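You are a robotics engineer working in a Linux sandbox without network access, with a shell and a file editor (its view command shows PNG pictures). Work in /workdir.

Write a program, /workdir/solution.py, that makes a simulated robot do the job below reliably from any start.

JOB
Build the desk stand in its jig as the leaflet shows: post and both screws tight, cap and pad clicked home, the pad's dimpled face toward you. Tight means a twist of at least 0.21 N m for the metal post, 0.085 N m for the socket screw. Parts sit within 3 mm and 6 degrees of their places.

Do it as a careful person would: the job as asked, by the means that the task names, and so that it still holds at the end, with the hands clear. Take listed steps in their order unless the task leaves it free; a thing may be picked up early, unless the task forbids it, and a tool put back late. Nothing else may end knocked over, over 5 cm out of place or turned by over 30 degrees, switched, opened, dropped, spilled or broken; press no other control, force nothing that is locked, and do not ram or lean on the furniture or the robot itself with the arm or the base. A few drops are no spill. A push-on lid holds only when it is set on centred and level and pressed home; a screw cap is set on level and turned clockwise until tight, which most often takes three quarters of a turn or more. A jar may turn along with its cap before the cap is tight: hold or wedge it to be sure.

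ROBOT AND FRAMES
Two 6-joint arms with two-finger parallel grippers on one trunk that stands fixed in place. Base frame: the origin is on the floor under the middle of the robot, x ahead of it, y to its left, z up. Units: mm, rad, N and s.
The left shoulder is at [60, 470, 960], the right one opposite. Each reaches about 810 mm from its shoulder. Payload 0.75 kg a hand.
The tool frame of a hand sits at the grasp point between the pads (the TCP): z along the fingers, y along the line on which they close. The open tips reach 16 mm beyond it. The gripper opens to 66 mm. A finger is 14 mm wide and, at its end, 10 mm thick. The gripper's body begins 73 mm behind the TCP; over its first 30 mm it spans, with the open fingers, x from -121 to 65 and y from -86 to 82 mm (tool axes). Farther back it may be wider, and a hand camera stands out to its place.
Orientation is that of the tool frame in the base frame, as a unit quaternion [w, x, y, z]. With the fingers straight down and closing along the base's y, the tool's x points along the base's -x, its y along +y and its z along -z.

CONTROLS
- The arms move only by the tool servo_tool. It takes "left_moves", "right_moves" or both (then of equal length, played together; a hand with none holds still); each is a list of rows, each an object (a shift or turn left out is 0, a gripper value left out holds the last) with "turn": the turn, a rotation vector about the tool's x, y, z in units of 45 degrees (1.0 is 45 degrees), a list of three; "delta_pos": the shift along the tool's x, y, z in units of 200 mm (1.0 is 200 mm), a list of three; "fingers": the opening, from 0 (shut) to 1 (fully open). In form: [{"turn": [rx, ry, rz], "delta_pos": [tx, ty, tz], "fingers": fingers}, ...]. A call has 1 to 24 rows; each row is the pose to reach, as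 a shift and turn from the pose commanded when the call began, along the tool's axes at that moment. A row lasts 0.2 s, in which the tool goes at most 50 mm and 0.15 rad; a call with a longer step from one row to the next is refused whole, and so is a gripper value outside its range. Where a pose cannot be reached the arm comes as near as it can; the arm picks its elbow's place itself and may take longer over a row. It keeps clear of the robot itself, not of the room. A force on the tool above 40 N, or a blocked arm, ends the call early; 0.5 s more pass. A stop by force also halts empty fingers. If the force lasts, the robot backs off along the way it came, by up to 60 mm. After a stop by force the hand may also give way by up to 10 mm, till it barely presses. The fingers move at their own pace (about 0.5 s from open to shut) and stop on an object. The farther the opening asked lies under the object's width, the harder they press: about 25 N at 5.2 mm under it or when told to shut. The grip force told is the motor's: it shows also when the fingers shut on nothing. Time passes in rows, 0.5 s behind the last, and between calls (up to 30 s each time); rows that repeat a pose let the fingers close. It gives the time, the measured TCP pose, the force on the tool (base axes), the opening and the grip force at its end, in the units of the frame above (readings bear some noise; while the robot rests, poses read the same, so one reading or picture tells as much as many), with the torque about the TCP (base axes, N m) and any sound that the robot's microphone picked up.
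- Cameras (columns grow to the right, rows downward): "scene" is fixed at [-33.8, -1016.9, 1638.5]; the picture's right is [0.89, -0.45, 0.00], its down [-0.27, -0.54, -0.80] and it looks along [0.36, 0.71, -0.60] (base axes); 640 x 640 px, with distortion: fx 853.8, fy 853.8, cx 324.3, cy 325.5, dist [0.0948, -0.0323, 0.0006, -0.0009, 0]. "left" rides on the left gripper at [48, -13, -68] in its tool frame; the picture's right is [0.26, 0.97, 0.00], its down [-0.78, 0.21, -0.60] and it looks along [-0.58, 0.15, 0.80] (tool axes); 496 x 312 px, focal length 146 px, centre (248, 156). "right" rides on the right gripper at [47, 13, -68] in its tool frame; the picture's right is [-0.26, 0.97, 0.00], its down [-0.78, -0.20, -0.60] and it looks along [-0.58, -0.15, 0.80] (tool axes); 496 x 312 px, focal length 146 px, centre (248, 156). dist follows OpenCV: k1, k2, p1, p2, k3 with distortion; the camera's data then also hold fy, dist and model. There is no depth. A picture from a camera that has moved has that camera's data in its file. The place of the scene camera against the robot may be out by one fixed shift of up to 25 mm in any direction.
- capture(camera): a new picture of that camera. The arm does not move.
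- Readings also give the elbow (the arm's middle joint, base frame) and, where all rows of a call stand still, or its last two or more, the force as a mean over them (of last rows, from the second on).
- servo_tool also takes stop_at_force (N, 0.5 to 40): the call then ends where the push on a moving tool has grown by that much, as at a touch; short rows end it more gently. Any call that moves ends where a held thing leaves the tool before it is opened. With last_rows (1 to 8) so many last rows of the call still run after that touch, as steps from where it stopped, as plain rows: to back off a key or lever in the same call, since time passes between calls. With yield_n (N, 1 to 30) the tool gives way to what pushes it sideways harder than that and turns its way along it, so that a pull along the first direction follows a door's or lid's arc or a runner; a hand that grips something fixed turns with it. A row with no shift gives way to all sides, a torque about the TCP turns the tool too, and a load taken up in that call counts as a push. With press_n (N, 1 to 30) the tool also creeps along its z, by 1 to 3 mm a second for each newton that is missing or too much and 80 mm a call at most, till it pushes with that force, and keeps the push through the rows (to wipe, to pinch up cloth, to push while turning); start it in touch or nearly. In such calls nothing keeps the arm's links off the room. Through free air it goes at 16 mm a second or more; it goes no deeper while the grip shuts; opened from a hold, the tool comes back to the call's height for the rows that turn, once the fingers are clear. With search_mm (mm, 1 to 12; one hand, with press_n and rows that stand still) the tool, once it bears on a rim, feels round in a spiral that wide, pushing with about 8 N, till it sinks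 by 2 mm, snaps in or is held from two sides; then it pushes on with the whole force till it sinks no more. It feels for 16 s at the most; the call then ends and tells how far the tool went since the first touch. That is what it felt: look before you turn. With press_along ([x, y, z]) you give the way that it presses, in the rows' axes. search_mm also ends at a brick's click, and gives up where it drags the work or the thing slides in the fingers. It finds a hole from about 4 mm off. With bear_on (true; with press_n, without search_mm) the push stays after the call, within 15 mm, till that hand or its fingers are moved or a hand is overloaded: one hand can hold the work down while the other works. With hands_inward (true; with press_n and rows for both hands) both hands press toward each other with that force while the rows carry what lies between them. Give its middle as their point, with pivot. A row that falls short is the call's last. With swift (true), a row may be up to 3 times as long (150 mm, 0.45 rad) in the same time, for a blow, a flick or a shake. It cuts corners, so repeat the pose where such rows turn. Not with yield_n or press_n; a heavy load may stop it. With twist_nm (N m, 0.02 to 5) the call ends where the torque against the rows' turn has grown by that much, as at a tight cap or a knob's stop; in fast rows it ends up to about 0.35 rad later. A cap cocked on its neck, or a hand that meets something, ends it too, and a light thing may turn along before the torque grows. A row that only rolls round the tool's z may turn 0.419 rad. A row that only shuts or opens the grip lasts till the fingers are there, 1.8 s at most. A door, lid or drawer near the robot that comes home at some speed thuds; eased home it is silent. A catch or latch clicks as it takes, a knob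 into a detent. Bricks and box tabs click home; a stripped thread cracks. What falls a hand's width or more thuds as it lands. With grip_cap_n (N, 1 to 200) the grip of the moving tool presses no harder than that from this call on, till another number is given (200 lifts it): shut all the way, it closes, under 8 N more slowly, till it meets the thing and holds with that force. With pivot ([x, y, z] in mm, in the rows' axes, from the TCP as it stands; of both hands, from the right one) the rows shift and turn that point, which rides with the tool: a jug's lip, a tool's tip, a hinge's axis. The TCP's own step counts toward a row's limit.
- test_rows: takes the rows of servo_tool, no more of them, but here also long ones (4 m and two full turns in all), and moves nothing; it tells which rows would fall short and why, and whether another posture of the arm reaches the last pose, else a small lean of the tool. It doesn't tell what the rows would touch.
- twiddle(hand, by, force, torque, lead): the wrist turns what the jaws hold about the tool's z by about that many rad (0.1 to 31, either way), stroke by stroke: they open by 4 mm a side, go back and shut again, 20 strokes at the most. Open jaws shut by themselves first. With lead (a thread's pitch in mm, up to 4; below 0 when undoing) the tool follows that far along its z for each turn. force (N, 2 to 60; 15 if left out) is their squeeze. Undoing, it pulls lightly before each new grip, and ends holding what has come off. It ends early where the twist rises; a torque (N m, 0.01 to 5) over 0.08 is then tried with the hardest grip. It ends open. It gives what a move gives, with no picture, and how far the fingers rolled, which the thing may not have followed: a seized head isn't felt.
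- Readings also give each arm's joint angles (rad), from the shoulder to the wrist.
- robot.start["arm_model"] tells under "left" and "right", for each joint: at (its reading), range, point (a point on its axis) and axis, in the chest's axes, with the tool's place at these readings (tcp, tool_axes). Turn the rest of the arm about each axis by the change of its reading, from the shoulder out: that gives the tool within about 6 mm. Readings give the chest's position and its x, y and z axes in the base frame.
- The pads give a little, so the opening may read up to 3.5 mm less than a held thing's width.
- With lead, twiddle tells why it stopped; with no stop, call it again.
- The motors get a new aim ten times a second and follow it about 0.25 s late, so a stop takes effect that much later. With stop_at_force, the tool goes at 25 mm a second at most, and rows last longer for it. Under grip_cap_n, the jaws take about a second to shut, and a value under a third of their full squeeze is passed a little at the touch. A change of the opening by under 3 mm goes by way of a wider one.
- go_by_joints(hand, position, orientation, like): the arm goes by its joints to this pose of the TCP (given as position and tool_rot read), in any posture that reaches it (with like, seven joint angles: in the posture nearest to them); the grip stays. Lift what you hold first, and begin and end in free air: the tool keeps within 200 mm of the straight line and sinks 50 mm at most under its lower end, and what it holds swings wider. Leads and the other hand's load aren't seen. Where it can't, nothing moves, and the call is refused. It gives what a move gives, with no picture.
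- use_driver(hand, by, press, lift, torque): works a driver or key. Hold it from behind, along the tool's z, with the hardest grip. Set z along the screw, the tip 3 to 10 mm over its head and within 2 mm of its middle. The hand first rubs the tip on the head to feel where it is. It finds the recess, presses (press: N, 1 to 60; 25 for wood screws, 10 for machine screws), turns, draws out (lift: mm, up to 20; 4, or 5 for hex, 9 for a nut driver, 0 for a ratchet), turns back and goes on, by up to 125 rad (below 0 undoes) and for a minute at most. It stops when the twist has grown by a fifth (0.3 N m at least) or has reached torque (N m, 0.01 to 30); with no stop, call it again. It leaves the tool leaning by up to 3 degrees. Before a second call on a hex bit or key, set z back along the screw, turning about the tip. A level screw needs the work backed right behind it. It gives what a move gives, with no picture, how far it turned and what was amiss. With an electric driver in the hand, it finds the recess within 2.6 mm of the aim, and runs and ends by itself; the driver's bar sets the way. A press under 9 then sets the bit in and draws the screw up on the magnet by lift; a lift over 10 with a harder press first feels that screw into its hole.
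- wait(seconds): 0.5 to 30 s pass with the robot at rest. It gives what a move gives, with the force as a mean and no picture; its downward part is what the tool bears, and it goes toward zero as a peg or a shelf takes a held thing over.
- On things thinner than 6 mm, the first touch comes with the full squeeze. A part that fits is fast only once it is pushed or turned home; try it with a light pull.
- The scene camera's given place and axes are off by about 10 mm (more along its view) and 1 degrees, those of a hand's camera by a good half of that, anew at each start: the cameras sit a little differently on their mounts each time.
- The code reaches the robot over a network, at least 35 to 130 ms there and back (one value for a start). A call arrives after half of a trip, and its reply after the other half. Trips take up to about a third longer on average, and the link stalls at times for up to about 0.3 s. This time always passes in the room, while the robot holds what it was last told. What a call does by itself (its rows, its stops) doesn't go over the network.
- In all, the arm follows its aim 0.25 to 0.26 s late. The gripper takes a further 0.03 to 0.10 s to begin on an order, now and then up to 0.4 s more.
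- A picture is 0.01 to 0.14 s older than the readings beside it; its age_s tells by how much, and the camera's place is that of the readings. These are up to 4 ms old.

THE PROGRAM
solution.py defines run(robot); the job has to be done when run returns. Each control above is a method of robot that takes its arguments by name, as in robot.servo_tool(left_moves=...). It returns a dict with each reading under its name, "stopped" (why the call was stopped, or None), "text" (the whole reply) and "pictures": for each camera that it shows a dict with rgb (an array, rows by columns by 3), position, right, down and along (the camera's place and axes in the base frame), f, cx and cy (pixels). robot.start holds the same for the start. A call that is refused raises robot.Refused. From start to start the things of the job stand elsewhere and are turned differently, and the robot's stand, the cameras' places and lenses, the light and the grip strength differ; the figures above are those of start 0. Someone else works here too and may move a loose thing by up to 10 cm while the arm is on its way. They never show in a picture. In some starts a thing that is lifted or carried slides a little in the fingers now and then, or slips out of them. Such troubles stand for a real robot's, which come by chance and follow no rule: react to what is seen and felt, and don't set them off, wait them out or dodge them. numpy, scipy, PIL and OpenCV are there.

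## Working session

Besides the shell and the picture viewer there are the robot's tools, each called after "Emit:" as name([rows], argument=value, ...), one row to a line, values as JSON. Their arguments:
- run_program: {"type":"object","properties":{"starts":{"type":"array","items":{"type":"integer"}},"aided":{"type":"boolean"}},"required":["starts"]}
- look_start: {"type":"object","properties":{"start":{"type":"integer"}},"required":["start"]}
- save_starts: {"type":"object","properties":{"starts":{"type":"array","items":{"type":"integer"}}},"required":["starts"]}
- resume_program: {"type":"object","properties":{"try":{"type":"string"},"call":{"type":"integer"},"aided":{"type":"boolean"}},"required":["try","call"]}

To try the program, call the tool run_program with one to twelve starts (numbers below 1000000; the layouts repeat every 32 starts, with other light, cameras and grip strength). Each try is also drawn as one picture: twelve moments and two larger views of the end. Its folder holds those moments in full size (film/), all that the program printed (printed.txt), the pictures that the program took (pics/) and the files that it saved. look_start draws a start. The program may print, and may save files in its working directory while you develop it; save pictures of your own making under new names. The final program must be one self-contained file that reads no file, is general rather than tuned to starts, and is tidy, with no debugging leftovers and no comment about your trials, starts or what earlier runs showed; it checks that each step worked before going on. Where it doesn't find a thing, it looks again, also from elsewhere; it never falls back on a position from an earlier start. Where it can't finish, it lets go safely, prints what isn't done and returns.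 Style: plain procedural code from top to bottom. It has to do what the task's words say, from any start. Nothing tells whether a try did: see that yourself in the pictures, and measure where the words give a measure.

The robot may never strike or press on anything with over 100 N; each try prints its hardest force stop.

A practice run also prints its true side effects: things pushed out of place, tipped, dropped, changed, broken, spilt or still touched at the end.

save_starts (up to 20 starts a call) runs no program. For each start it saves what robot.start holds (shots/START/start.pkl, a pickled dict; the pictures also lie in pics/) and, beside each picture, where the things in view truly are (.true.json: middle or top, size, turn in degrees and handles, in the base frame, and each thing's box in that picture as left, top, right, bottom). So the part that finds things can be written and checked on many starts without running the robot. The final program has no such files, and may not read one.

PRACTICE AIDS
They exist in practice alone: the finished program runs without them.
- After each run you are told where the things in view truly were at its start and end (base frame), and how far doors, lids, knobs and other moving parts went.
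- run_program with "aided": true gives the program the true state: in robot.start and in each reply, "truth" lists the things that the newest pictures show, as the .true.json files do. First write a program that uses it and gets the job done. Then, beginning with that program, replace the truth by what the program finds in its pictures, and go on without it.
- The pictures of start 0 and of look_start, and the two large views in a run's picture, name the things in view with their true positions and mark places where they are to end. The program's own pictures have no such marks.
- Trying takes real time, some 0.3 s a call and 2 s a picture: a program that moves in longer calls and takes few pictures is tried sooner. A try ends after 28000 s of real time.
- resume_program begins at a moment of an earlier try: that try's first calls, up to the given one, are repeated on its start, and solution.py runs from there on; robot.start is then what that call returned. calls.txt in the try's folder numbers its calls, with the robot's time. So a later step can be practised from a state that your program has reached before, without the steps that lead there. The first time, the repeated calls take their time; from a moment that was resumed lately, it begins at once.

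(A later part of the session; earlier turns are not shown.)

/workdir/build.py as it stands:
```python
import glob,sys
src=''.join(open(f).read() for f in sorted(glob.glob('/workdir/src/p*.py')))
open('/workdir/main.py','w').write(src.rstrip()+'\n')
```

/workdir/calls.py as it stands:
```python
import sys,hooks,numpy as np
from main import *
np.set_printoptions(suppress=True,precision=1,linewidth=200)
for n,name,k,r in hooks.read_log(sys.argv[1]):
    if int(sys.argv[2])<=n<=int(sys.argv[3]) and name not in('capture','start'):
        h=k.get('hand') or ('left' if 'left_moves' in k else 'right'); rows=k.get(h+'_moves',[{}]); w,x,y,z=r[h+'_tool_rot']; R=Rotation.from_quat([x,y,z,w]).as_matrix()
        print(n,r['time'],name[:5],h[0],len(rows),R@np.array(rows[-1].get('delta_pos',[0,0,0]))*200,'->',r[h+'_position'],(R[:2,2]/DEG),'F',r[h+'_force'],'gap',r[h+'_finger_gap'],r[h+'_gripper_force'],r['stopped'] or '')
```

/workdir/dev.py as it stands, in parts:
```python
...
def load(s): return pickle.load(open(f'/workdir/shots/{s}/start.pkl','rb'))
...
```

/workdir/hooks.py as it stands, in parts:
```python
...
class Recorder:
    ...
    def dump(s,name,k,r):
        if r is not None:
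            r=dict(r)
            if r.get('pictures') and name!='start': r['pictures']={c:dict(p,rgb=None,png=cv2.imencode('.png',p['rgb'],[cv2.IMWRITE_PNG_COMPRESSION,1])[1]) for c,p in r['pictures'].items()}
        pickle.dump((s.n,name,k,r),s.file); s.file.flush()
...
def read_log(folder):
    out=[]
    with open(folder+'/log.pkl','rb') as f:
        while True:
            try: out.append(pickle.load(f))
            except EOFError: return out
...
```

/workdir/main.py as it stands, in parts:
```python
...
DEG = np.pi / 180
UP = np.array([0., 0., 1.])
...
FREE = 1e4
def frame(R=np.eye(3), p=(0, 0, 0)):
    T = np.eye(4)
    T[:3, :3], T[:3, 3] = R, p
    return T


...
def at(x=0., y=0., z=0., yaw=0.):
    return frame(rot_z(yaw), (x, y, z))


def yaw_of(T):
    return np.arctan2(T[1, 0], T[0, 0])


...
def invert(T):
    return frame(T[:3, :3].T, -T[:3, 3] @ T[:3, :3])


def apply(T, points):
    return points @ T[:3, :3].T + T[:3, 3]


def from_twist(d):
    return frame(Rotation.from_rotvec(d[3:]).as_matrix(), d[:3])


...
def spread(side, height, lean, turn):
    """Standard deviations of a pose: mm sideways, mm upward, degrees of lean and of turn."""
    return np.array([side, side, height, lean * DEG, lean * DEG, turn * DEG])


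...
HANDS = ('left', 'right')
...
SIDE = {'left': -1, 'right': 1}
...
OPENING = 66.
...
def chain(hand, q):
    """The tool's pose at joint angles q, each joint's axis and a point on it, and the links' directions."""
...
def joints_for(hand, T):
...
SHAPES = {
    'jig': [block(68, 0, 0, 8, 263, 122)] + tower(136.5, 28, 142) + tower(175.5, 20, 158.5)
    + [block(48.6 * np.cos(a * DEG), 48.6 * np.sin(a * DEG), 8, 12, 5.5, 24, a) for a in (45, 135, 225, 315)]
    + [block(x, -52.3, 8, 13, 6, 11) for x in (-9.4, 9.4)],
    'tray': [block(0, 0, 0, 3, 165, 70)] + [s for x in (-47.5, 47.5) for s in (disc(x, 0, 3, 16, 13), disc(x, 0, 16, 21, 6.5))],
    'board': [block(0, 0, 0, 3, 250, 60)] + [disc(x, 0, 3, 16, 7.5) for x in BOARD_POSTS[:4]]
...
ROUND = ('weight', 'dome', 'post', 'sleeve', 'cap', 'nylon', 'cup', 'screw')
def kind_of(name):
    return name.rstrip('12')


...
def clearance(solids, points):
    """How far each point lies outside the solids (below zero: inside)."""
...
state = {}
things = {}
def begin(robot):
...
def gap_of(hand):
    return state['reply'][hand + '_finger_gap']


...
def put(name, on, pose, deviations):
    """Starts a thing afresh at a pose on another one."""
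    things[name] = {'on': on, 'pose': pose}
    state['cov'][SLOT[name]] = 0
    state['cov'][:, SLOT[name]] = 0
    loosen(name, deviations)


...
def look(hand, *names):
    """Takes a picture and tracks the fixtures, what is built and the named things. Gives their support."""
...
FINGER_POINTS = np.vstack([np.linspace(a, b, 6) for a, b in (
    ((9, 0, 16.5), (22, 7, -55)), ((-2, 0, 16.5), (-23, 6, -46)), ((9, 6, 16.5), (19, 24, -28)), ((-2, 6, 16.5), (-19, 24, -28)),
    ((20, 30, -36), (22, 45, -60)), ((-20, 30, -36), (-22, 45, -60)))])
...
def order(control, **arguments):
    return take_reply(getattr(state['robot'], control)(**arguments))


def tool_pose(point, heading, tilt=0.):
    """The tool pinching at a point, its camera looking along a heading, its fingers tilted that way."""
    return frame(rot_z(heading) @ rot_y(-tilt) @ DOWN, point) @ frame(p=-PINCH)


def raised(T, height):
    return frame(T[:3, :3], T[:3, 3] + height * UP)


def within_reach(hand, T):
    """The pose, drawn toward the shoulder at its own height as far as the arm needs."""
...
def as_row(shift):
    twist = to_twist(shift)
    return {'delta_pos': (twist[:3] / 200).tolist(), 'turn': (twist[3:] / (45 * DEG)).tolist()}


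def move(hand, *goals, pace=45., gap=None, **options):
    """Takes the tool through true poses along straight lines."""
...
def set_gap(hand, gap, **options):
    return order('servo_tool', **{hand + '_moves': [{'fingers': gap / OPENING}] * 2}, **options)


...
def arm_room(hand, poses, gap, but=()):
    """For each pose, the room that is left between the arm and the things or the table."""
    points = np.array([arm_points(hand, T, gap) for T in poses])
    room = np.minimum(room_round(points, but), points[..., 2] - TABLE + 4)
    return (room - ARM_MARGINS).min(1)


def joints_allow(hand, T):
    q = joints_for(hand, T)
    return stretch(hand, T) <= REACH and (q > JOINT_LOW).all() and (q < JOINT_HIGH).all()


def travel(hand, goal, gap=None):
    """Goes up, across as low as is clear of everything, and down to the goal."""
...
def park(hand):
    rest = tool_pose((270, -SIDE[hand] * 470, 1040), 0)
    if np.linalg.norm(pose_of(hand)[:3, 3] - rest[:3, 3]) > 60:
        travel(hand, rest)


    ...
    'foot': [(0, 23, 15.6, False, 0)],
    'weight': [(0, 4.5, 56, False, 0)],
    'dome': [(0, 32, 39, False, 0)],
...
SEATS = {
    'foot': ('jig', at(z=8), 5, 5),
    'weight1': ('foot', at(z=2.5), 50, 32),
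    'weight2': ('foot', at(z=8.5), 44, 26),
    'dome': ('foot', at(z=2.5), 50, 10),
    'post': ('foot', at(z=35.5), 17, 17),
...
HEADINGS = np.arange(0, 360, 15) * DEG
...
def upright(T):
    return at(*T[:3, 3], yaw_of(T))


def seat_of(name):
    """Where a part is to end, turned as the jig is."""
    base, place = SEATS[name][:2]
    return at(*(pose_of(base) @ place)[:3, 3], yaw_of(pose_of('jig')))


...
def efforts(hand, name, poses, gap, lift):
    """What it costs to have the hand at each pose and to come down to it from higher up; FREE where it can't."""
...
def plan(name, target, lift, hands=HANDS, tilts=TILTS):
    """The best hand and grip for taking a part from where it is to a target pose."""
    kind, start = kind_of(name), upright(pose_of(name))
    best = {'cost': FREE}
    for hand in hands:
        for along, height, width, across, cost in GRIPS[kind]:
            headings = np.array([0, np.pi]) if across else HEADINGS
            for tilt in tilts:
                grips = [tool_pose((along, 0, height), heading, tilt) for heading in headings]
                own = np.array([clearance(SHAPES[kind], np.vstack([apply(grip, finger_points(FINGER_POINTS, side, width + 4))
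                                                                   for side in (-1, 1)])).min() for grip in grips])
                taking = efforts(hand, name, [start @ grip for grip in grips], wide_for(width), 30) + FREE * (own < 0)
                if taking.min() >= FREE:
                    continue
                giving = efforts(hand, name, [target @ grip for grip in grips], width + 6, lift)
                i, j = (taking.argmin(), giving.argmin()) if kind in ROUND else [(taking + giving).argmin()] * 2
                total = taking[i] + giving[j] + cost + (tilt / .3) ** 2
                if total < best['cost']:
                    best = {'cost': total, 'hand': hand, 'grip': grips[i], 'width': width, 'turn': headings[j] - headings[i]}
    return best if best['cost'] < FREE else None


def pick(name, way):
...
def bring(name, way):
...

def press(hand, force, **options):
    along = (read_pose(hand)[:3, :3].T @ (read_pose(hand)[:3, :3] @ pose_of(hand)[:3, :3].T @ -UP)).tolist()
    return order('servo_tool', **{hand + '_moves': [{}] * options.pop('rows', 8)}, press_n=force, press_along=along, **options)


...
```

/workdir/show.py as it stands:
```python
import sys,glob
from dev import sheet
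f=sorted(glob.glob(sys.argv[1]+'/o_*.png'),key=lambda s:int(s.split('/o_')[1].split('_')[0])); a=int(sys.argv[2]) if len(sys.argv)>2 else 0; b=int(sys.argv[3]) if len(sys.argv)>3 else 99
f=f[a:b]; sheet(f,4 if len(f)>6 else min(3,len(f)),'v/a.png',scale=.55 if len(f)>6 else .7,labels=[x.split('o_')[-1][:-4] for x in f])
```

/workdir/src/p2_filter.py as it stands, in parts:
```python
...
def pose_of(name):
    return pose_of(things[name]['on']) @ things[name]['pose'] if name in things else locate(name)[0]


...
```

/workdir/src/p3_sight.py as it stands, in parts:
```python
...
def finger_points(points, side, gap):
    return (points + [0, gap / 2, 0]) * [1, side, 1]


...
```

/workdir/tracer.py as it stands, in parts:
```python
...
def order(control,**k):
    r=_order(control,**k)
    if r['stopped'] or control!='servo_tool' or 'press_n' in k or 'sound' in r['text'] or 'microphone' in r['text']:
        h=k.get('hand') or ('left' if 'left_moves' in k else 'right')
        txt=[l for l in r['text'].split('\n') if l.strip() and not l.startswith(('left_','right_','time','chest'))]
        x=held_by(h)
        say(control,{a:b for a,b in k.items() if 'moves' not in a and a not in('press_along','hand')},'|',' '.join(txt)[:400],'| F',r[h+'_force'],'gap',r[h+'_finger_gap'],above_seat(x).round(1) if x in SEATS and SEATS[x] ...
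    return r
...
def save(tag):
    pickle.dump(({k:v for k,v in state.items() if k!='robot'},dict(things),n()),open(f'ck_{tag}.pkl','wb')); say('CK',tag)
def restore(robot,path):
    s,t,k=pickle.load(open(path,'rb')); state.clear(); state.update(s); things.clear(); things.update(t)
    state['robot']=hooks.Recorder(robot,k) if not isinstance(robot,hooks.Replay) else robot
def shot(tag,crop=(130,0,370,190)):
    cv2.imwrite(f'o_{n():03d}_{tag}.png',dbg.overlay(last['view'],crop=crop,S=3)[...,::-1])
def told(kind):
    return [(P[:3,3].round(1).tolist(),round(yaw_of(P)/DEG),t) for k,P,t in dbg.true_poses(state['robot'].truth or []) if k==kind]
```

View /workdir/v/leaf0.png

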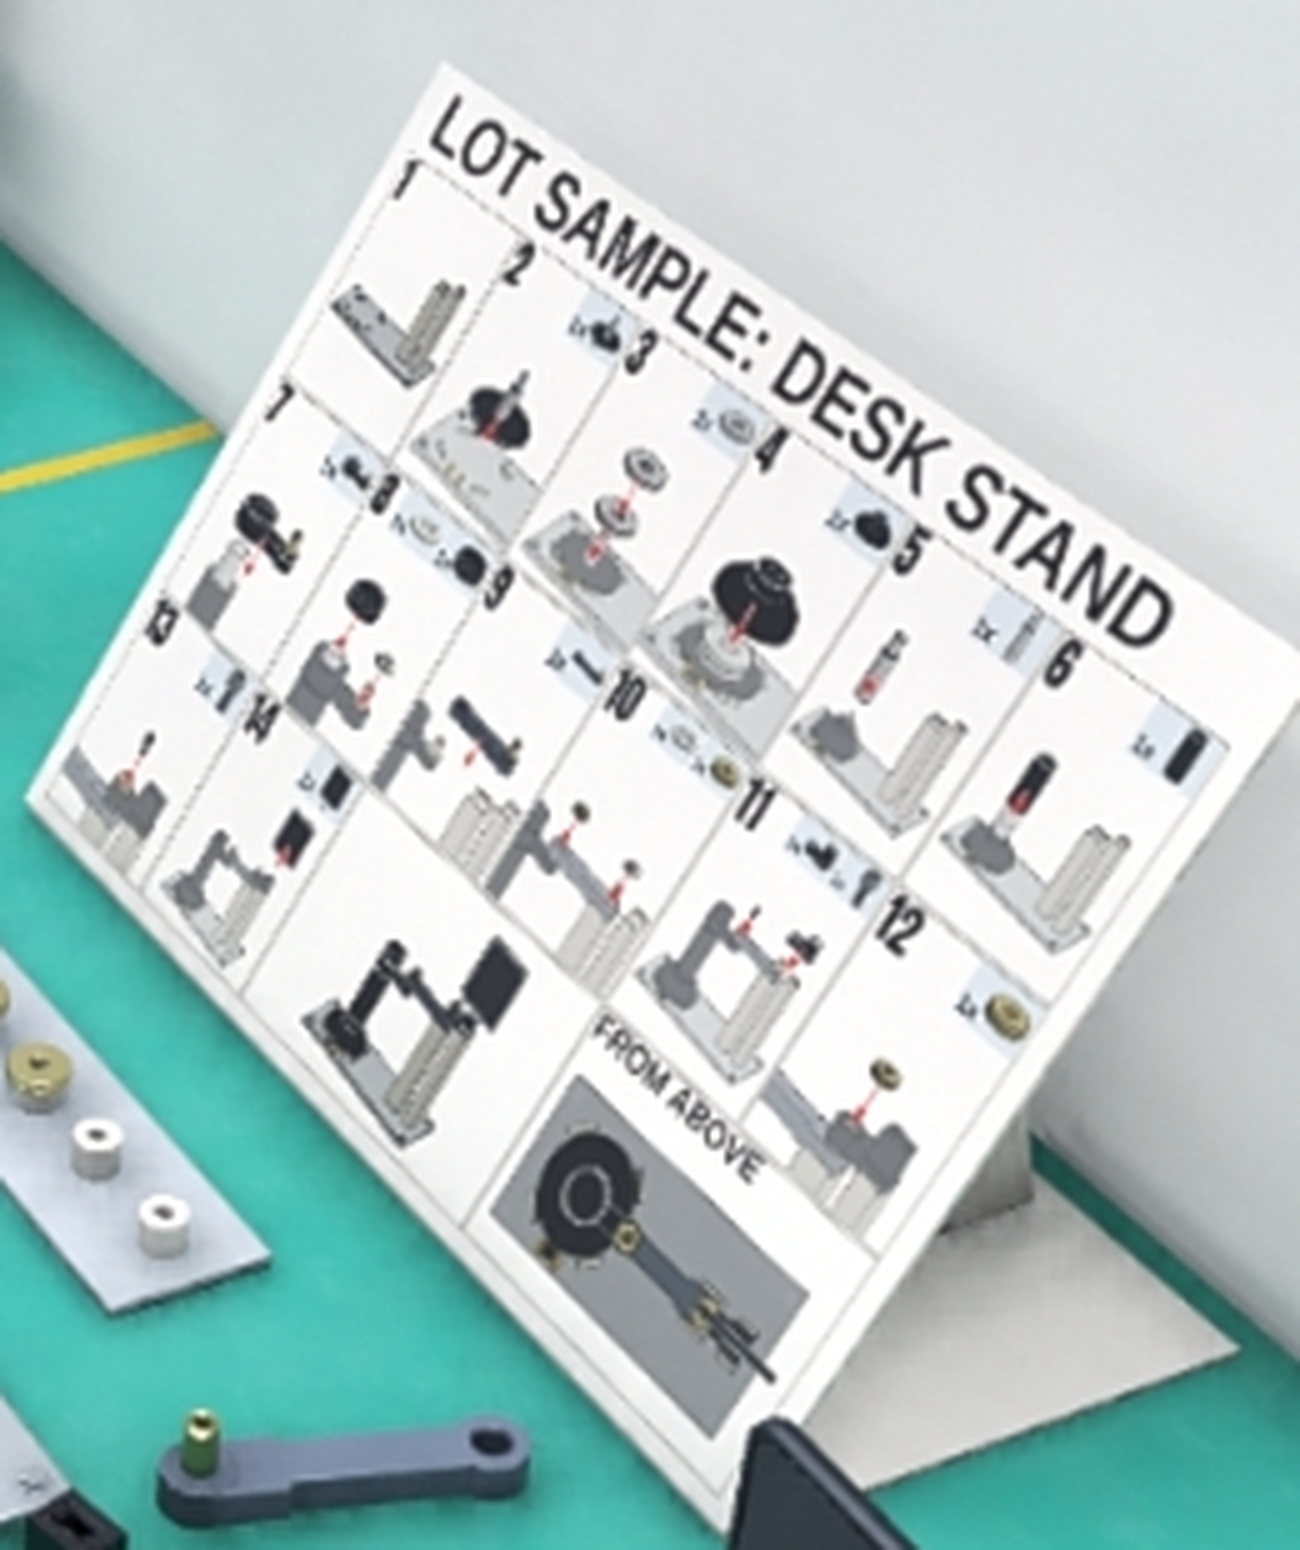

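View /workdir/v/parts0.png

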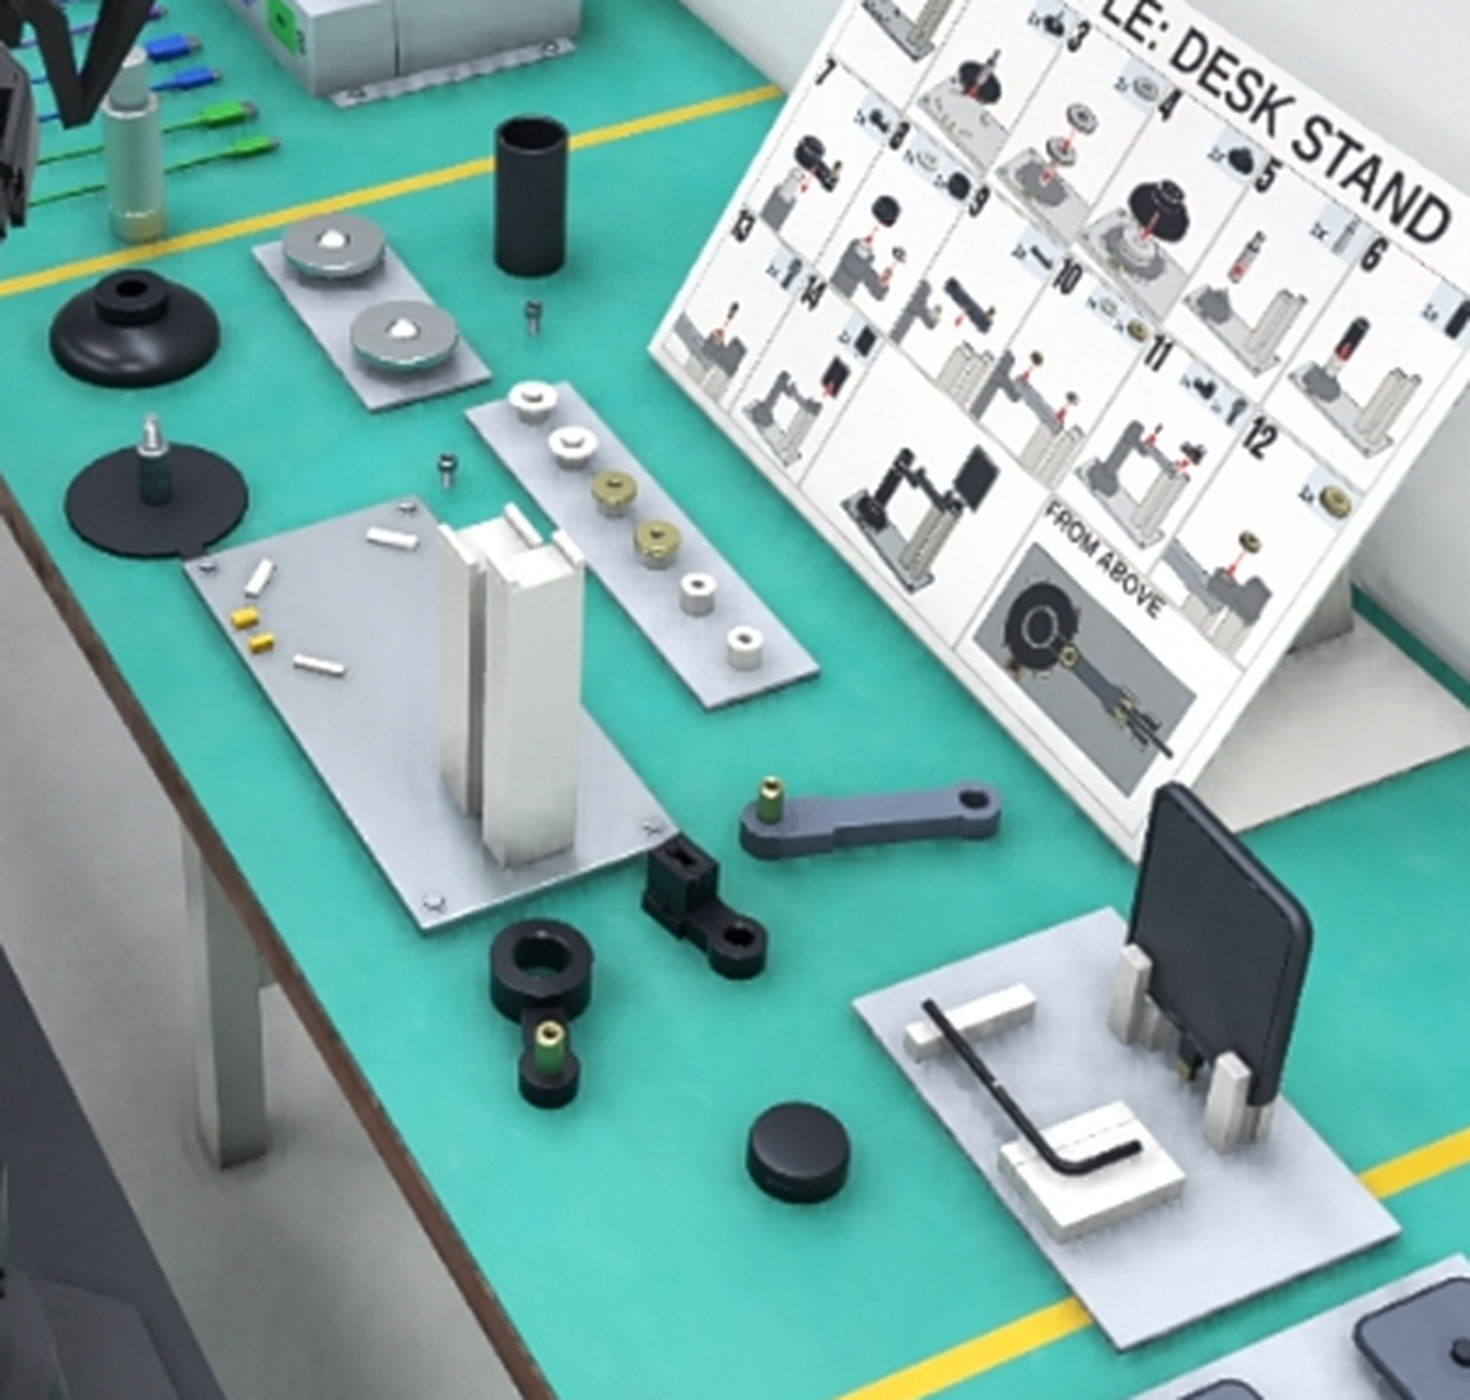

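```bash
cd /workdir; export OPENBLAS_NUM_THREADS=1; cat > t5.py <<'E'
from dbg import *
import tracer as tr
s,t,k=pickle.load(open('runs/010_start0/ck_foot.pkl','rb')); state.update(s); things.update(t)
name='weight1'
print(pose_of(name)[:3,3],seat_of(name)[:3,3])
for hand in HANDS:
  for tilt in (0,12,24):
    grips=[tool_pose((0,0,4.5),h,tilt*DEG) for h in HEADINGS]
    own=np.array([clearance(SHAPES['weight'], np.vstack([apply(grip, finger_points(FINGER_POINTS, side, 56 + 4)) for side in (-1, 1)])).min() for grip in grips])
    print(hand,tilt,'own',own.min(), 'take',(efforts(hand,name,[upright(pose_of(name))@g for g in grips],66,30)<FREE).sum(),'give',sum(joints_allow(hand,seat_of(name)@g) for g in grips),arm_room(hand,[seat_of(name)@g for g in grips],62,[name]).max())
E
python t5.py
```

```text
[525.84 226.45 766.03] [414.67 -45.3  760.45]
left 0 own 2.413812651491096 take 20 give 0 -0.5165503493832375
left 12 own 2.6425294538129798 take 22 give 5 -0.7991802598314734
left 24 own 2.854593747903568 take 13 give 8 -1.370058074127769
right 0 own 2.413812651491096 take 0 give 22 -0.5165503493832375
right 12 own 2.6425294538129798 take 0 give 22 -0.7991802598314734
right 24 own 2.854593747903568 take 0 give 15 -1.370058074127769
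```

```bash
cd /workdir; export OPENBLAS_NUM_THREADS=1; cat > t6.py <<'E'
from dbg import *
import hooks,sys
from scipy.optimize import least_squares
def P(r,h):
    w,x,y,z=r[h+'_tool_rot']; return frame(Rotation.from_quat([x,y,z,w]).as_matrix(),r[h+'_position'])
for f in ['runs/010_start0','runs/008_start1','runs/008_start2','runs/008_start3']:
  L=hooks.read_log(f)
  for h in HANDS:
    D=[];S=np.eye(4)
    for n,name,k,r in L[1:]:
        if name=='servo_tool' and h+'_moves' in k:
            if 'press_n' in k or r['stopped'] or r[h+'_finger_gap']<20: break
            row=k[h+'_moves'][-1]; S=S@from_twist(np.r_[np.array(row.get('delta_pos',[0,0,0]))*200,np.array(row.get('turn',[0,0,0]))*45*DEG])
            q=joints_for(h,P(r,h)); T,ax,pt,_=chain(h,q)
            tau=np.cross(ax,T[:3,3]-pt)@np.array(r[h+'_force'])/1000+ax@np.array(r[h+'_moment'])
            D.append((S,q,tau))
    if len(D)<8: continue
    T0=P(L[0][3],h)
    def res(x): return np.array([joints_for(h,T0@from_twist(x[:6])@S)-q+x[6:12]*tau-x[12:18] for S,q,tau in D]).ravel()/DEG
    o=least_squares(lambda x:np.r_[res(x),x[12:]*10],np.zeros(18),x_scale='jac')
    print(f,h,len(D),'deg/Nm',o.x[6:12]/DEG,'off',o.x[12:]/DEG,'rms',res(o.x).reshape(-1,6).std(0),'tau sd',np.std([d[2] for d in D],0))
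    if f.endswith('0') and h=='right':
        for S,q,tau in D: print((joints_for(h,T0@from_twist(o.x[:6])@S)-q)/DEG,tau)
E
python t6.py
```

```text
runs/010_start0 right 14 deg/Nm [ 0.11  0.01  0.19 -0.21 -0.1   0.05] off [-0.    0.11 -0.69 -0.08 -0.27 -0.49] rms [0.15 0.35 0.42 0.21 0.47 0.18] tau sd [0.42 1.23 2.11 0.11 1.55 0.02]
[ 0.01 -0.45  0.45 -0.31 -1.24 -0.51] [-0.16 -0.64 -2.02  0.02 -1.14  0.  ]
[-0.09  0.41 -1.43 -0.29 -0.23 -0.32] [-0.5   0.63  2.64  0.1   1.96 -0.01]
[-0.06 -0.65 -0.43  0.09 -0.48 -0.64] [-0.1   0.15 -1.68 -0.1  -1.1  -0.04]
[-0.    0.47 -0.94 -0.24  0.2  -0.43] [ 0.07 -0.11 -1.64  0.01 -1.2  -0.03]
[ 0.26  0.24 -0.98  0.02 -0.53 -0.46] [ 0.21  1.57  3.2  -0.03  2.95  0.01]
[ 0.19  0.38 -0.47  0.02 -0.41 -0.33] [-0.43 -1.44 -1.1  -0.14 -0.38 -0.01]
[ 0.06  0.47 -0.95 -0.07  0.21 -0.25] [ 0.55 -1.77 -1.23  0.21 -0.36 -0.04]
[-0.09  0.39 -1.34 -0.15  0.58 -0.52] [ 0.08 -0.69  0.39  0.09  0.76  0.02]
[-0.17  0.31 -1.57 -0.32  0.32 -0.73] [ 0.11  1.41  3.03 -0.01  2.58  0.  ]
[-0.24 -0.32 -0.26  0.03 -0.67 -0.71] [0.57 0.61 1.72 0.21 1.66 0.01]
[-0.28 -0.06 -0.05  0.44 -0.63 -0.8 ] [ 0.95 -2.08 -1.33  0.23 -0.3  -0.04]
[-0.14  0.13 -1.26  0.2   0.37 -0.56] [ 0.65  1.41  2.91  0.01  2.3  -0.03]
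[ 0.01  0.19 -1.48 -0.09  0.27 -0.19] [ 0.58  1.64  3.32  0.05  2.67 -0.03]
[ 0.17  0.04 -1.08 -0.31 -0.21 -0.36] [0.57 1.09 2.87 0.15 2.53 0.03]
runs/008_start1 left 12 deg/Nm [-0.07 -0.66  0.22  0.38 -0.08  1.31] off [-0.   -0.93 -1.21 -0.21  0.61 -0.06] rms [0.19 0.46 0.24 0.14 0.38 0.3 ] tau sd [0.25 0.57 2.11 0.15 1.5  0.02]
runs/008_start1 right 12 deg/Nm [ 0.01 -0.41  0.19  0.93  0.06 -6.19] off [ 0.   -0.63 -1.6  -0.03  1.11 -0.22] rms [0.18 0.56 0.24 0.28 0.19 0.28] tau sd [0.35 0.5  2.03 0.12 1.37 0.03]
runs/008_start2 left 12 deg/Nm [ 0.1  -0.59  0.16  0.84 -0.02 -8.04] off [ 0.   -0.7  -0.89 -0.85  0.14 -0.35] rms [0.23 0.55 0.48 0.23 0.47 0.24] tau sd [0.37 0.67 2.19 0.13 1.61 0.03]
runs/008_start2 right 12 deg/Nm [ 0.22 -0.73  0.26  1.14 -0.15  1.35] off [-0.   -1.03 -0.39 -0.03 -0.06  0.19] rms [0.21 0.57 0.38 0.12 0.29 0.32] tau sd [0.33 0.73 2.39 0.15 1.66 0.03]
runs/008_start3 left 12 deg/Nm [ 0.06 -0.34  0.21  1.44 -0.07 -5.92] off [-0.    0.09 -1.53 -0.44  0.66 -0.54] rms [0.11 0.41 0.35 0.2  0.39 0.21] tau sd [0.33 0.75 2.17 0.12 1.46 0.03]
runs/008_start3 right 12 deg/Nm [-0.04 -0.91  0.19  2.4  -0.   -4.04] off [-0.   -1.25 -0.64 -0.54  0.22  0.  ] rms [0.16 0.49 0.33 0.2  0.3  0.33] tau sd [0.27 0.56 2.27 0.12 1.55 0.04]
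```

```bash
cd /workdir; python - <<'E'
import re
p='src/p6_handling.py'; s=open(p).read()
s=s.replace("'weight': [(0, 4.5, 56, False, 0)]","'weight': [(0, 6, 56, False, 0)]")
s=s.replace("giving = efforts(hand, name, [target @ grip for grip in grips], width + 6, lift)","giving = efforts(hand, name, [raised(target @ grip, 2) for grip in grips], width + 6, lift)")
s=s[:s.index("def press(")]+'''def press(hand, force, rows=8, **options):
    along = (pose_of(hand)[:3, :3].T @ -UP).tolist()
    return order('servo_tool', **{hand + '_moves': [{}] * rows}, press_n=force, press_along=along, **options)


def above_seat(name):
    return (pose_of(name) - seat_of(name))[:3, 3]


def insert(name, way):
    hand, close = way['hand'], SEATS[name][3]
    press(hand, 3, min(24, 7 + close // 3))
    look(hand, name)
    if above_seat(name)[2] > max(3, close - 3):
        press(hand, 6, search_mm=4)
        order('servo_tool', **{hand + '_moves': [{}] * 8}, yield_n=1)
        look(hand, name)


def let_go(name, way):
    hand = way['hand']
    base, place = SEATS[name][:2]
    set_gap(hand, min(OPENING, way['width'] + 14))
    turn = yaw_of(invert(pose_of(base)) @ pose_of(name)) if kind_of(name) in ROUND else 0
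    put(name, base, place @ at(yaw=turn), spread(.5, 1.5, .5, 0 if kind_of(name) in ROUND else 2))
    move(hand, within_reach(hand, raised(pose_of(hand), 35)), pace=12)
    look(hand, name)
    state['built'].append(name)


'''
open(p,'w').write(s)
p='tracer.py'; s=open(p).read()
s=s.replace("or 'press_n' in k or","or 'press_n' in k or 'yield_n' in k or")
s=s.replace("if l.strip() and not l.startswith(('left_','right_','time','chest'))]","if l.strip() and not l.startswith(('left_','right_','time','chest')) and 'joints allow' not in l]")
s=s.replace("return [(P[:3,3].round(1).tolist(),round(yaw_of(P)/DEG),t)","return [(P[:3,3].round().astype(int).tolist(),round(yaw_of(P)/DEG),t)")
open(p,'w').write(s)
E
python build.py
cat > solution.py <<'E'
import sys,os; os.environ['OPENBLAS_NUM_THREADS']='1'; sys.path.insert(0,'/workdir')
import main as M, hooks, pickle
import tracer as tr
from main import *
say=tr.say
def run(robot):
    tr.restore(robot,'/workdir/runs/010_start0/ck_foot_hover.pkl')
    way={'hand':'right','width':15.6}; name='foot'
    for name in ('foot','weight1','weight2','dome'):
        if name!='foot':
            way=plan(name,seat_of(name),SEATS[name][2]+10); h=way['hand']
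            say(name,h,'cost %.1f'%way['cost'],'tilt',round(np.arccos(-way['grip'][2,2])/DEG))
            pick(name,way); tr.shot(name); say('gap',gap_of(h),state['reply'][h+'_gripper_force'],pose_of(name)[:3,3].round(1),tr.told(kind_of(name)))
            bring(name,way); tr.shot(name); say(pose_of(name)[:3,3].round(1),tr.told(kind_of(name))); state['way']=way; tr.save(name+'_hover')
        insert(name,way); tr.shot(name); say(tr.told(kind_of(name)))
        let_go(name,way); tr.shot(name); say('end',pose_of(name)[:3,3].round(1),tr.told(kind_of(name))); tr.save(name)
E
```

```text
(no output)
```

Emit:
resume_program(try="010_start0", call=40, aided=true)

```text
start 0: the program ran to its end; ended at 204 s after 125 calls; force stops 0; side effects: none; picture: runs/011_start0/film.png
truly, at the start (base frame, mm): foot plate middle [363.0, 71.0, 776.0], turned 0.0 degrees; steel weight middle [525.0, 226.0, 769.0], turned -91.0 degrees; steel weight middle [522.0, 131.0, 769.0], turned -91.0 degrees; base dome middle [404.0, 213.0, 766.0], turned 24.0 degrees; grip sleeve middle [627.0, 192.0, 790.0], turned 33.0 degrees; arm collar middle [376.0, -308.0, 765.0], turned -114.0 degrees; swivel arm middle [553.0, -270.0, 766.0], turned 162.0 degrees; pad holder middle [461.0, -293.0, 766.0], turned 103.0 degrees; nylon washer middle [558.0, 54.0, 767.0], turned -90.0 degrees; brass cup washer middle [558.0, -32.0, 769.0], turned -90.0 degrees; nylon washer middle [558.0, 11.0, 767.0], turned -90.0 degrees; brass cup washer middle [558.0, -75.0, 769.0], turned -90.0 degrees; metal post middle [445.0, 314.0, 805.0], turned 137.0 degrees; post cap middle [432.0, -410.0, 757.0], turned -170.0 degrees; sample charging pad middle [585.0, -443.0, 820.0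], turned -91.0 degrees; socket screw middle [596.0, 127.0, 759.0], turned -139.0 degrees
truly, at the end (base frame, mm): foot plate middle [409.0, -45.0, 784.0], turned -91.0 degrees; base dome middle [415.0, -46.0, 778.0], turned -135.0 degrees; grip sleeve middle [627.0, 192.0, 790.0], turned 33.0 degrees; arm collar middle [376.0, -308.0, 765.0], turned -114.0 degrees; swivel arm middle [553.0, -270.0, 766.0], turned 162.0 degrees; pad holder middle [461.0, -293.0, 766.0], turned 103.0 degrees; nylon washer middle [558.0, 54.0, 767.0], turned -90.0 degrees; nylon washer middle [558.0, 11.0, 767.0], turned -90.0 degrees; brass cup washer middle [558.0, -75.0, 769.0], turned -90.0 degrees; post cap middle [432.0, -410.0, 757.0], turned -170.0 degrees; sample charging pad middle [585.0, -443.0, 820.0], turned -91.0 degrees; socket screw middle [497.0, 27.0, 759.0], turned -169.0 degrees; fastener board middle [558.0, -51.0, 761.0], turned -90.0 degrees; weight board middle [520.0, 182.0, 761.0], turned -92.0 degrees; leaflet middle [736.0, -129.0, 883.0], turned -90.0 degrees; bottom shell middle [385.0, -609.0, 771.0], turned 0.0 degrees
], -121, 34), ([517, 136, 770], -91, 1)]
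[99] look l tray:0.25 weight1:0.03 weight2:0.45 inhand [ 5.5 -0.1 16.6] ax [-16.8   0.1] off [ 6.1 -1.7 92.8]
[101] look l weight1:0.04 weight2:0.39 inhand [ 5.6 -0.1 16.6] ax [-16.9   0.3] off [ 1.4  0.8 52.3]
[104] look l weight2:0.43 inhand [ 5.6 -0.1 16.5] ax [-17.2   0.2] off [ 0.6 -1.6 33.4]
[109] settle False 5 [-0.2  1.6 -2.7]
[110] look l weight2:0.44 inhand [ 5.7 -0.  16.5] ax [-17.3   0.1] off [-0.5  1.1 28. ]
[115] settle False 5 [ 1.9 -2.6  7.1]
[115] [417.2 -48.3 802.2] [([414, -44, 762], -112, 0), ([416, -48, 803], -120, 0)]
[115] CK weight2_hover
[116] servo_tool {'press_n': 3} |  | F [-2.8, 4.5, 4.4] gap 54.7 [ 4.1 -4.2 25.8]
[117] look l weight2:0.40 inhand [ 5.7 -0.  16.4] ax [-18.    0.3] off [ 3.3 -4.6 26.2]
[118] servo_tool {'press_n': 6, 'search_mm': 4} | the left tool went since the first touch: [-0.2, -0.1, -3.8] stopped in row 8 (left hand): it sank and bears again, or is held from two sides; the commanded pose is now the measured one | F [3.9, -5.8, 5.0] gap 54.7 [ 3.6 -4.4 21.9]
[119] servo_tool {'yield_n': 1} |  | F [2.4, -5.5, 4.6] gap 54.7 [ 3.5 -4.4 21.9]
[120] look l weight2:0.12 inhand [ 5.7 -0.  16.4] ax [-18.    0.3] off [ 2.9 -4.  22.4]
[120] [([415, -45, 762], -112, 0), ([417, -49, 779], -118, 19)]
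[123] look l weight2:0.45
[123] end [414.8 -45.4 762.9] [([415, -45, 762], -112, 0), ([416, -47, 768], -122, 35)]
[123] CK weight2
[123] dome left cost 3.3 tilt 12
[125] look l dome:0.60
[130] look l dome:0.49
[134] look l dome:0.49
[136] look l dome:0.50 inhand [-3.8  0.  40.8] ax [12.4 -0.1]
[138] look l dome:0.52 inhand [-3.8  0.  40.7] ax [12.6 -0.2]
[138] gap 36.8 25.3 [400.4 218.1 760.8] [([398, 219, 758], 25, 2)]
[141] look l dome:0.52 inhand [-4.1  0.1 40.4] ax [13.4 -0.6] off [ 3.2  0.8 90.1]
[143] look l dome:0.54 inhand [-4.1  0.2 40.2] ax [13.4 -0.8] off [ 1.3 -3.4 64.8]
[148] settle False 5 [-0.  -2.1 -3. ]
[150] look l dome:0.54 inhand [-4.   0.2 40.1] ax [13.3 -0.9] off [ 3.  -4.5 32.8]
[155] settle False 5 [ 1.5  0.8 -3.7]
[156] look l dome:0.56 inhand [-4.   0.2 40.1] ax [13.3 -1.1] off [ 0.1  0.8 10.2]
[160] [416.1 -46.  773.5] [([414, -45, 771], -136, 2)]
[160] CK dome_hover
[161] servo_tool {'press_n': 3} |  | F [-1.7, 5.4, 5.5] gap 36.8 [ 1.9 -1.7  4. ]
[162] look l dome:0.57 inhand [-4.   0.2 40. ] ax [13.2 -1.1] off [ 0.7 -0.8  4.3]
[162] [([415, -46, 761], -135, 3)]
[165] look l dome:0.54
[165] end [415.9 -46.2 761. ] [([415, -46, 762], -135, 0)]
[165] CK dome
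```

```bash
cd /workdir; head -30 runs/011_start0/printed.txt | cut -c1-260; python calls.py runs/011_start0 100 119; python show.py runs/011_start0 0 10
```

```text
[41] servo_tool {'press_n': 3} |  | F [0.1, 0.8, 8.3] gap 15.0 [ 0.4 -0.2  0.5]
[42] look r foot:0.59 inhand [ 8.  -0.1 32.3] ax [-11.7   0.3] off [ 0.  -0.2 -0.1]
[42] [([414, -45, 758], -90, 0)]
[45] look r foot:0.64
[45] end [414.7 -45.7 758.3] [([415, -45, 758], -91, 0)]
[45] CK foot
[45] weight1 left cost 6.5 tilt 12
[48] look l weight1:0.45
[50] look l weight1:0.38
[54] look l weight1:0.37
[59] settle False 5 [-0.1  0.8 -1.6]
[61] look l weight1:0.36 inhand [ 3.3  0.  14.4] ax [-12.4   0.1]
[63] look l weight1:0.41 inhand [ 3.2  0.1 14.5] ax [-12.6   0.1]
[63] gap 54.7 24.7 [522.1 229.4 780.4] [([521, 229, 780], -91, 1), ([522, 132, 766], -91, 0)]
[65] look l weight1:0.47 inhand [ 3.2  0.1 14.7] ax [-11.5  -0.3] off [ 5.8 -2.8 91.4]
[67] look l weight1:0.48 inhand [ 3.2  0.1 14.8] ax [-11.5  -0.4] off [-0.8  0.2 59.9]
[69] look l weight1:0.50 inhand [ 3.2  0.1 14.9] ax [-11.7  -0.6] off [-2.2  1.3 36.4]
[74] settle False 5 [-0.7 -1.3  0.7]
[75] look l weight1:0.51 inhand [ 3.1  0.1 14.9] ax [-11.8  -0.7] off [-1.4 -2.6 37.3]
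[77] [415.4 -46.  795.3] [([415, -46, 796], -119, 0), ([522, 132, 766], -91, 0)]
[77] CK weight1_hover
[78] servo_tool {'press_n': 3} |  | F [-3.2, 5.3, 5.1] gap 54.7 [ 3.4 -3.8 31.9]
[79] look l weight1:0.49 inhand [ 3.2  0.1 14.9] ax [-12.4  -0.7] off [ 2.9 -4.3 32.7]
[80] servo_tool {'press_n': 6, 'search_mm': 4} | the left tool went since the first touch: [0.5, -0.2, -1.8] stopped in row 8 (left hand): it sank and bears again, or is held from two sides; the commanded pose is now the measured one | F [-6.6, 8.7, 1.3] gap 5
[81] servo_tool {'yield_n': 1} |  | F [-5.4, 9.4, 1.0] gap 54.8 [ 3.5 -4.4 30.5]
[82] look l weight1:0.25 inhand [ 3.2  0.1 14.9] ax [-12.4  -0.7] off [ 3.4 -4.3 31. ]
[82] [([418, -49, 786], -117, 10), ([522, 132, 766], -91, 0)]
[85] look l weight1:0.06
[85] end [415.  -45.9 760.2] [([416, -47, 769], -121, 34), ([522, 132, 766], -91, 0)]
[85] CK weight1
100 127.0 servo l 4 [ -6.7   2.1 -38.5] -> [418.5, -38.4, 832.0] [  7.7 -13.1] F [-0.7, 1.3, 1.4] gap 54.5 25.1 
102 128.3 servo l 1 [-1.4 -0.8 -1.3] -> [417.2, -39.5, 831.1] [  7.7 -13.3] F [2.7, -2.6, 1.2] gap 54.5 25.1 
103 129.4 servo l 2 [ -0.4   0.  -18.7] -> [417.6, -40.2, 813.4] [  7.7 -13.3] F [1.6, -1.4, 1.9] gap 54.5 25.0 
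105 130.7 servo l 1 [-0.6  1.6 -3.3] -> [416.2, -38.9, 805.6] [  7.6 -13.5] F [4.7, -5.6, 0.7] gap 54.5 24.3 
106 131.6 servo l 1 [ 0.6 -0.6  5. ] -> [416.3, -38.7, 805.4] [  7.7 -13.5] F [5.9, -6.2, -0.1] gap 54.5 25.2 
107 132.6 servo l 1 [ 0.6 -0.8  5.2] -> [415.9, -38.0, 805.7] [  7.5 -13.3] F [3.3, -3.8, -2.5] gap 54.5 24.6 
108 133.5 servo l 1 [ 0.9 -1.5  4.9] -> [416.5, -37.7, 805.6] [  7.7 -13.3] F [5.3, -6.5, -2.6] gap 54.5 25.2 
109 134.3 servo l 1 [ 0.3 -1.8  5. ] -> [416.6, -37.9, 807.9] [  7.6 -13.1] F [-1.4, 2.6, -3.9] gap 54.5 25.0 
111 135.8 servo l 1 [ 0.5 -1.   1. ] -> [417.0, -41.1, 809.0] [  7.9 -13.9] F [10.6, -13.1, -3.4] gap 54.5 25.0 
112 136.6 servo l 1 [-0.4  2.1  0.2] -> [415.6, -39.3, 809.2] [  8.1 -14. ] F [9.7, -14.3, -4.3] gap 54.5 24.8 
113 137.4 servo l 1 [1.1 0.1 0. ] -> [415.0, -39.8, 811.6] [  7.7 -14. ] F [-2.0, 3.8, -2.9] gap 54.5 25.2 
114 138.3 servo l 1 [ 1.7  0.5 -2.4] -> [416.9, -41.6, 815.9] [  8.  -14.3] F [-5.0, 7.3, -2.7] gap 54.5 24.6 
115 139.1 servo l 1 [-0.1  2.3 -6.7] -> [418.5, -41.7, 816.2] [  8.5 -14.3] F [1.1, -1.5, 0.5] gap 54.5 25.1 
116 142.9 servo l 15 [0. 0. 0.] -> [420.5, -43.1, 805.9] [  8.9 -14.7] F [-2.8, 4.5, 4.4] gap 54.7 24.6 
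118 152.6 servo l 8 [0. 0. 0.] -> [420.3, -43.4, 801.9] [  8.6 -14.4] F [3.9, -5.8, 5.0] gap 54.7 24.9 stopped in row 8 (left hand): it sank and bears again, or is held from two sides; the commanded pose is now the measured one
119 154.8 servo l 8 [0. 0. 0.] -> [420.2, -43.4, 801.9] [  8.5 -14.5] F [2.4, -5.5, 4.6] gap 54.7 24.8 
```

View /workdir/v/a.png

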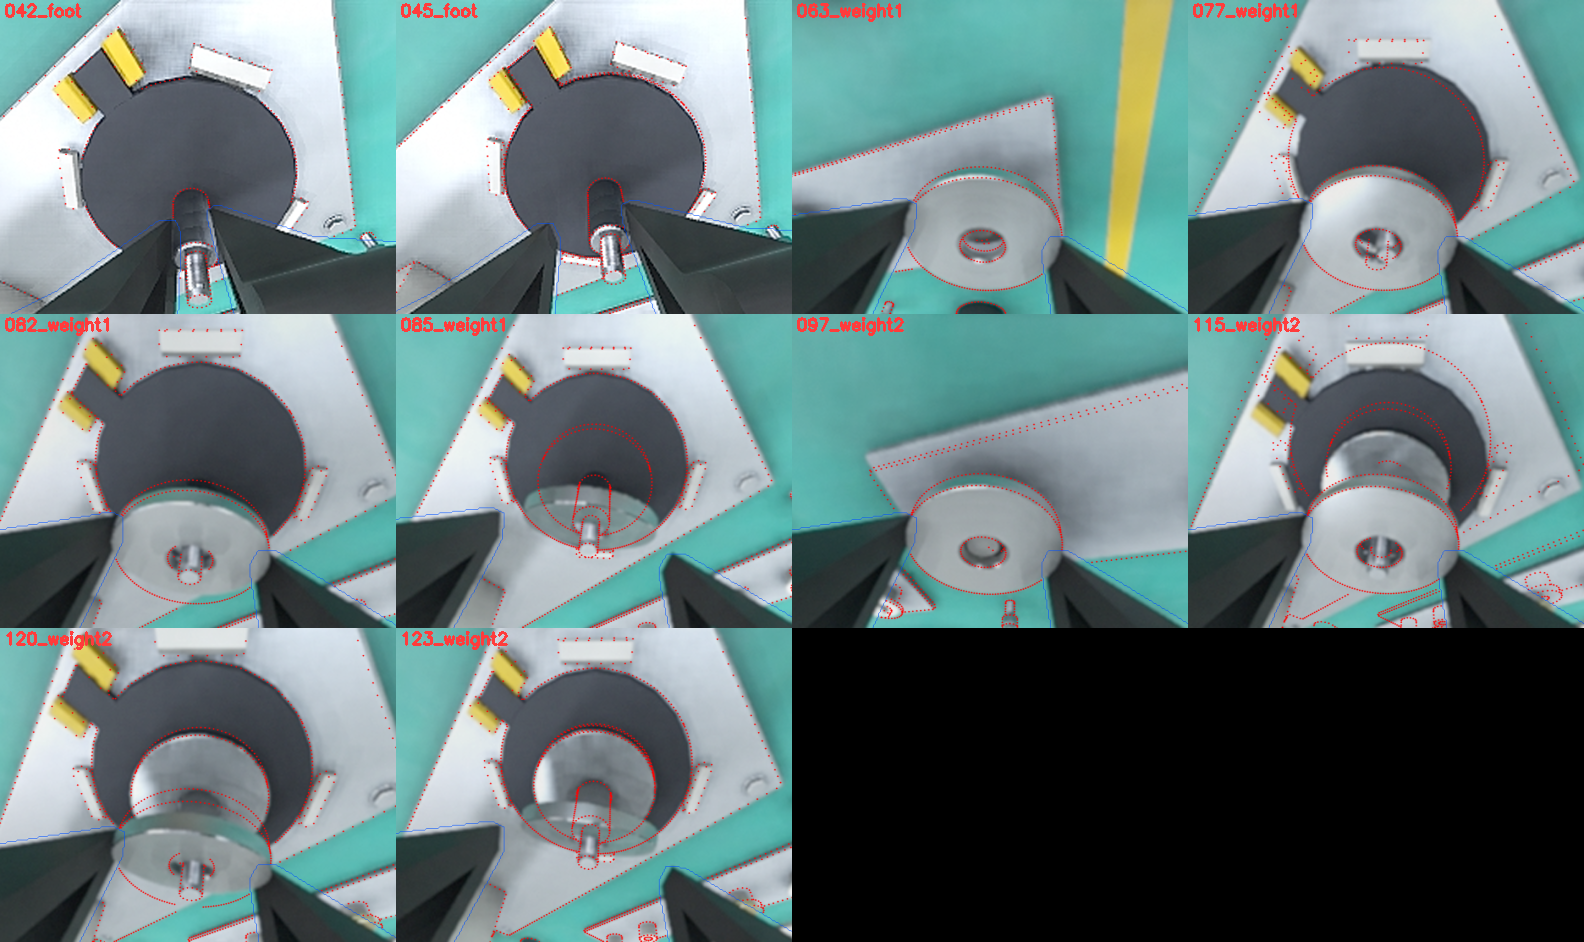

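```bash
cd /workdir; cat > solution.py <<'E'
import sys,os; os.environ['OPENBLAS_NUM_THREADS']='1'; sys.path.insert(0,'/workdir')
import main as M, hooks, pickle
from main import *
def run(robot):
    begin(hooks.Recorder(robot)); out=[]
    for hand in HANDS:
      s=-SIDE[hand]
      for p,h,t in (((400,s*60,930),-s*40,12),((380,s*280,900),0,0)):
        T=tool_pose(p,h*DEG,t*DEG); travel(hand,T)
        x,y,z,w=Rotation.from_matrix(T[:3,:3]).as_quat()
        order('go_by_joints',hand=hand,position=T[:3,3].tolist(),orientation=[w,x,y,z])
        q0=joints_for(hand,T); cmd=T; D=[]
        seq=list(np.arange(0,2.6,.25))+list(np.arange(2.25,-2.6,-.25))+[-1.5,-.5,.5,1.5,2.5,2.5,0,-2.5,0,0]
        for a in seq:
            q=q0+a*DEG*np.array([.5,1,1,.7,.7,.7]); N=chain(hand,q)[0]
            r=order('servo_tool',**{hand+'_moves':[as_row(invert(cmd)@N)]}); cmd=N
            D.append((q,state['joints'][hand].copy(),np.array(r[hand+'_joint angles']),r[hand+'_force'],r[hand+'_moment'],r['time']))
        out.append((hand,p,D))
      park(hand)
    pickle.dump(out,open('id.pkl','wb'))
E
```

```text
(no output)
```

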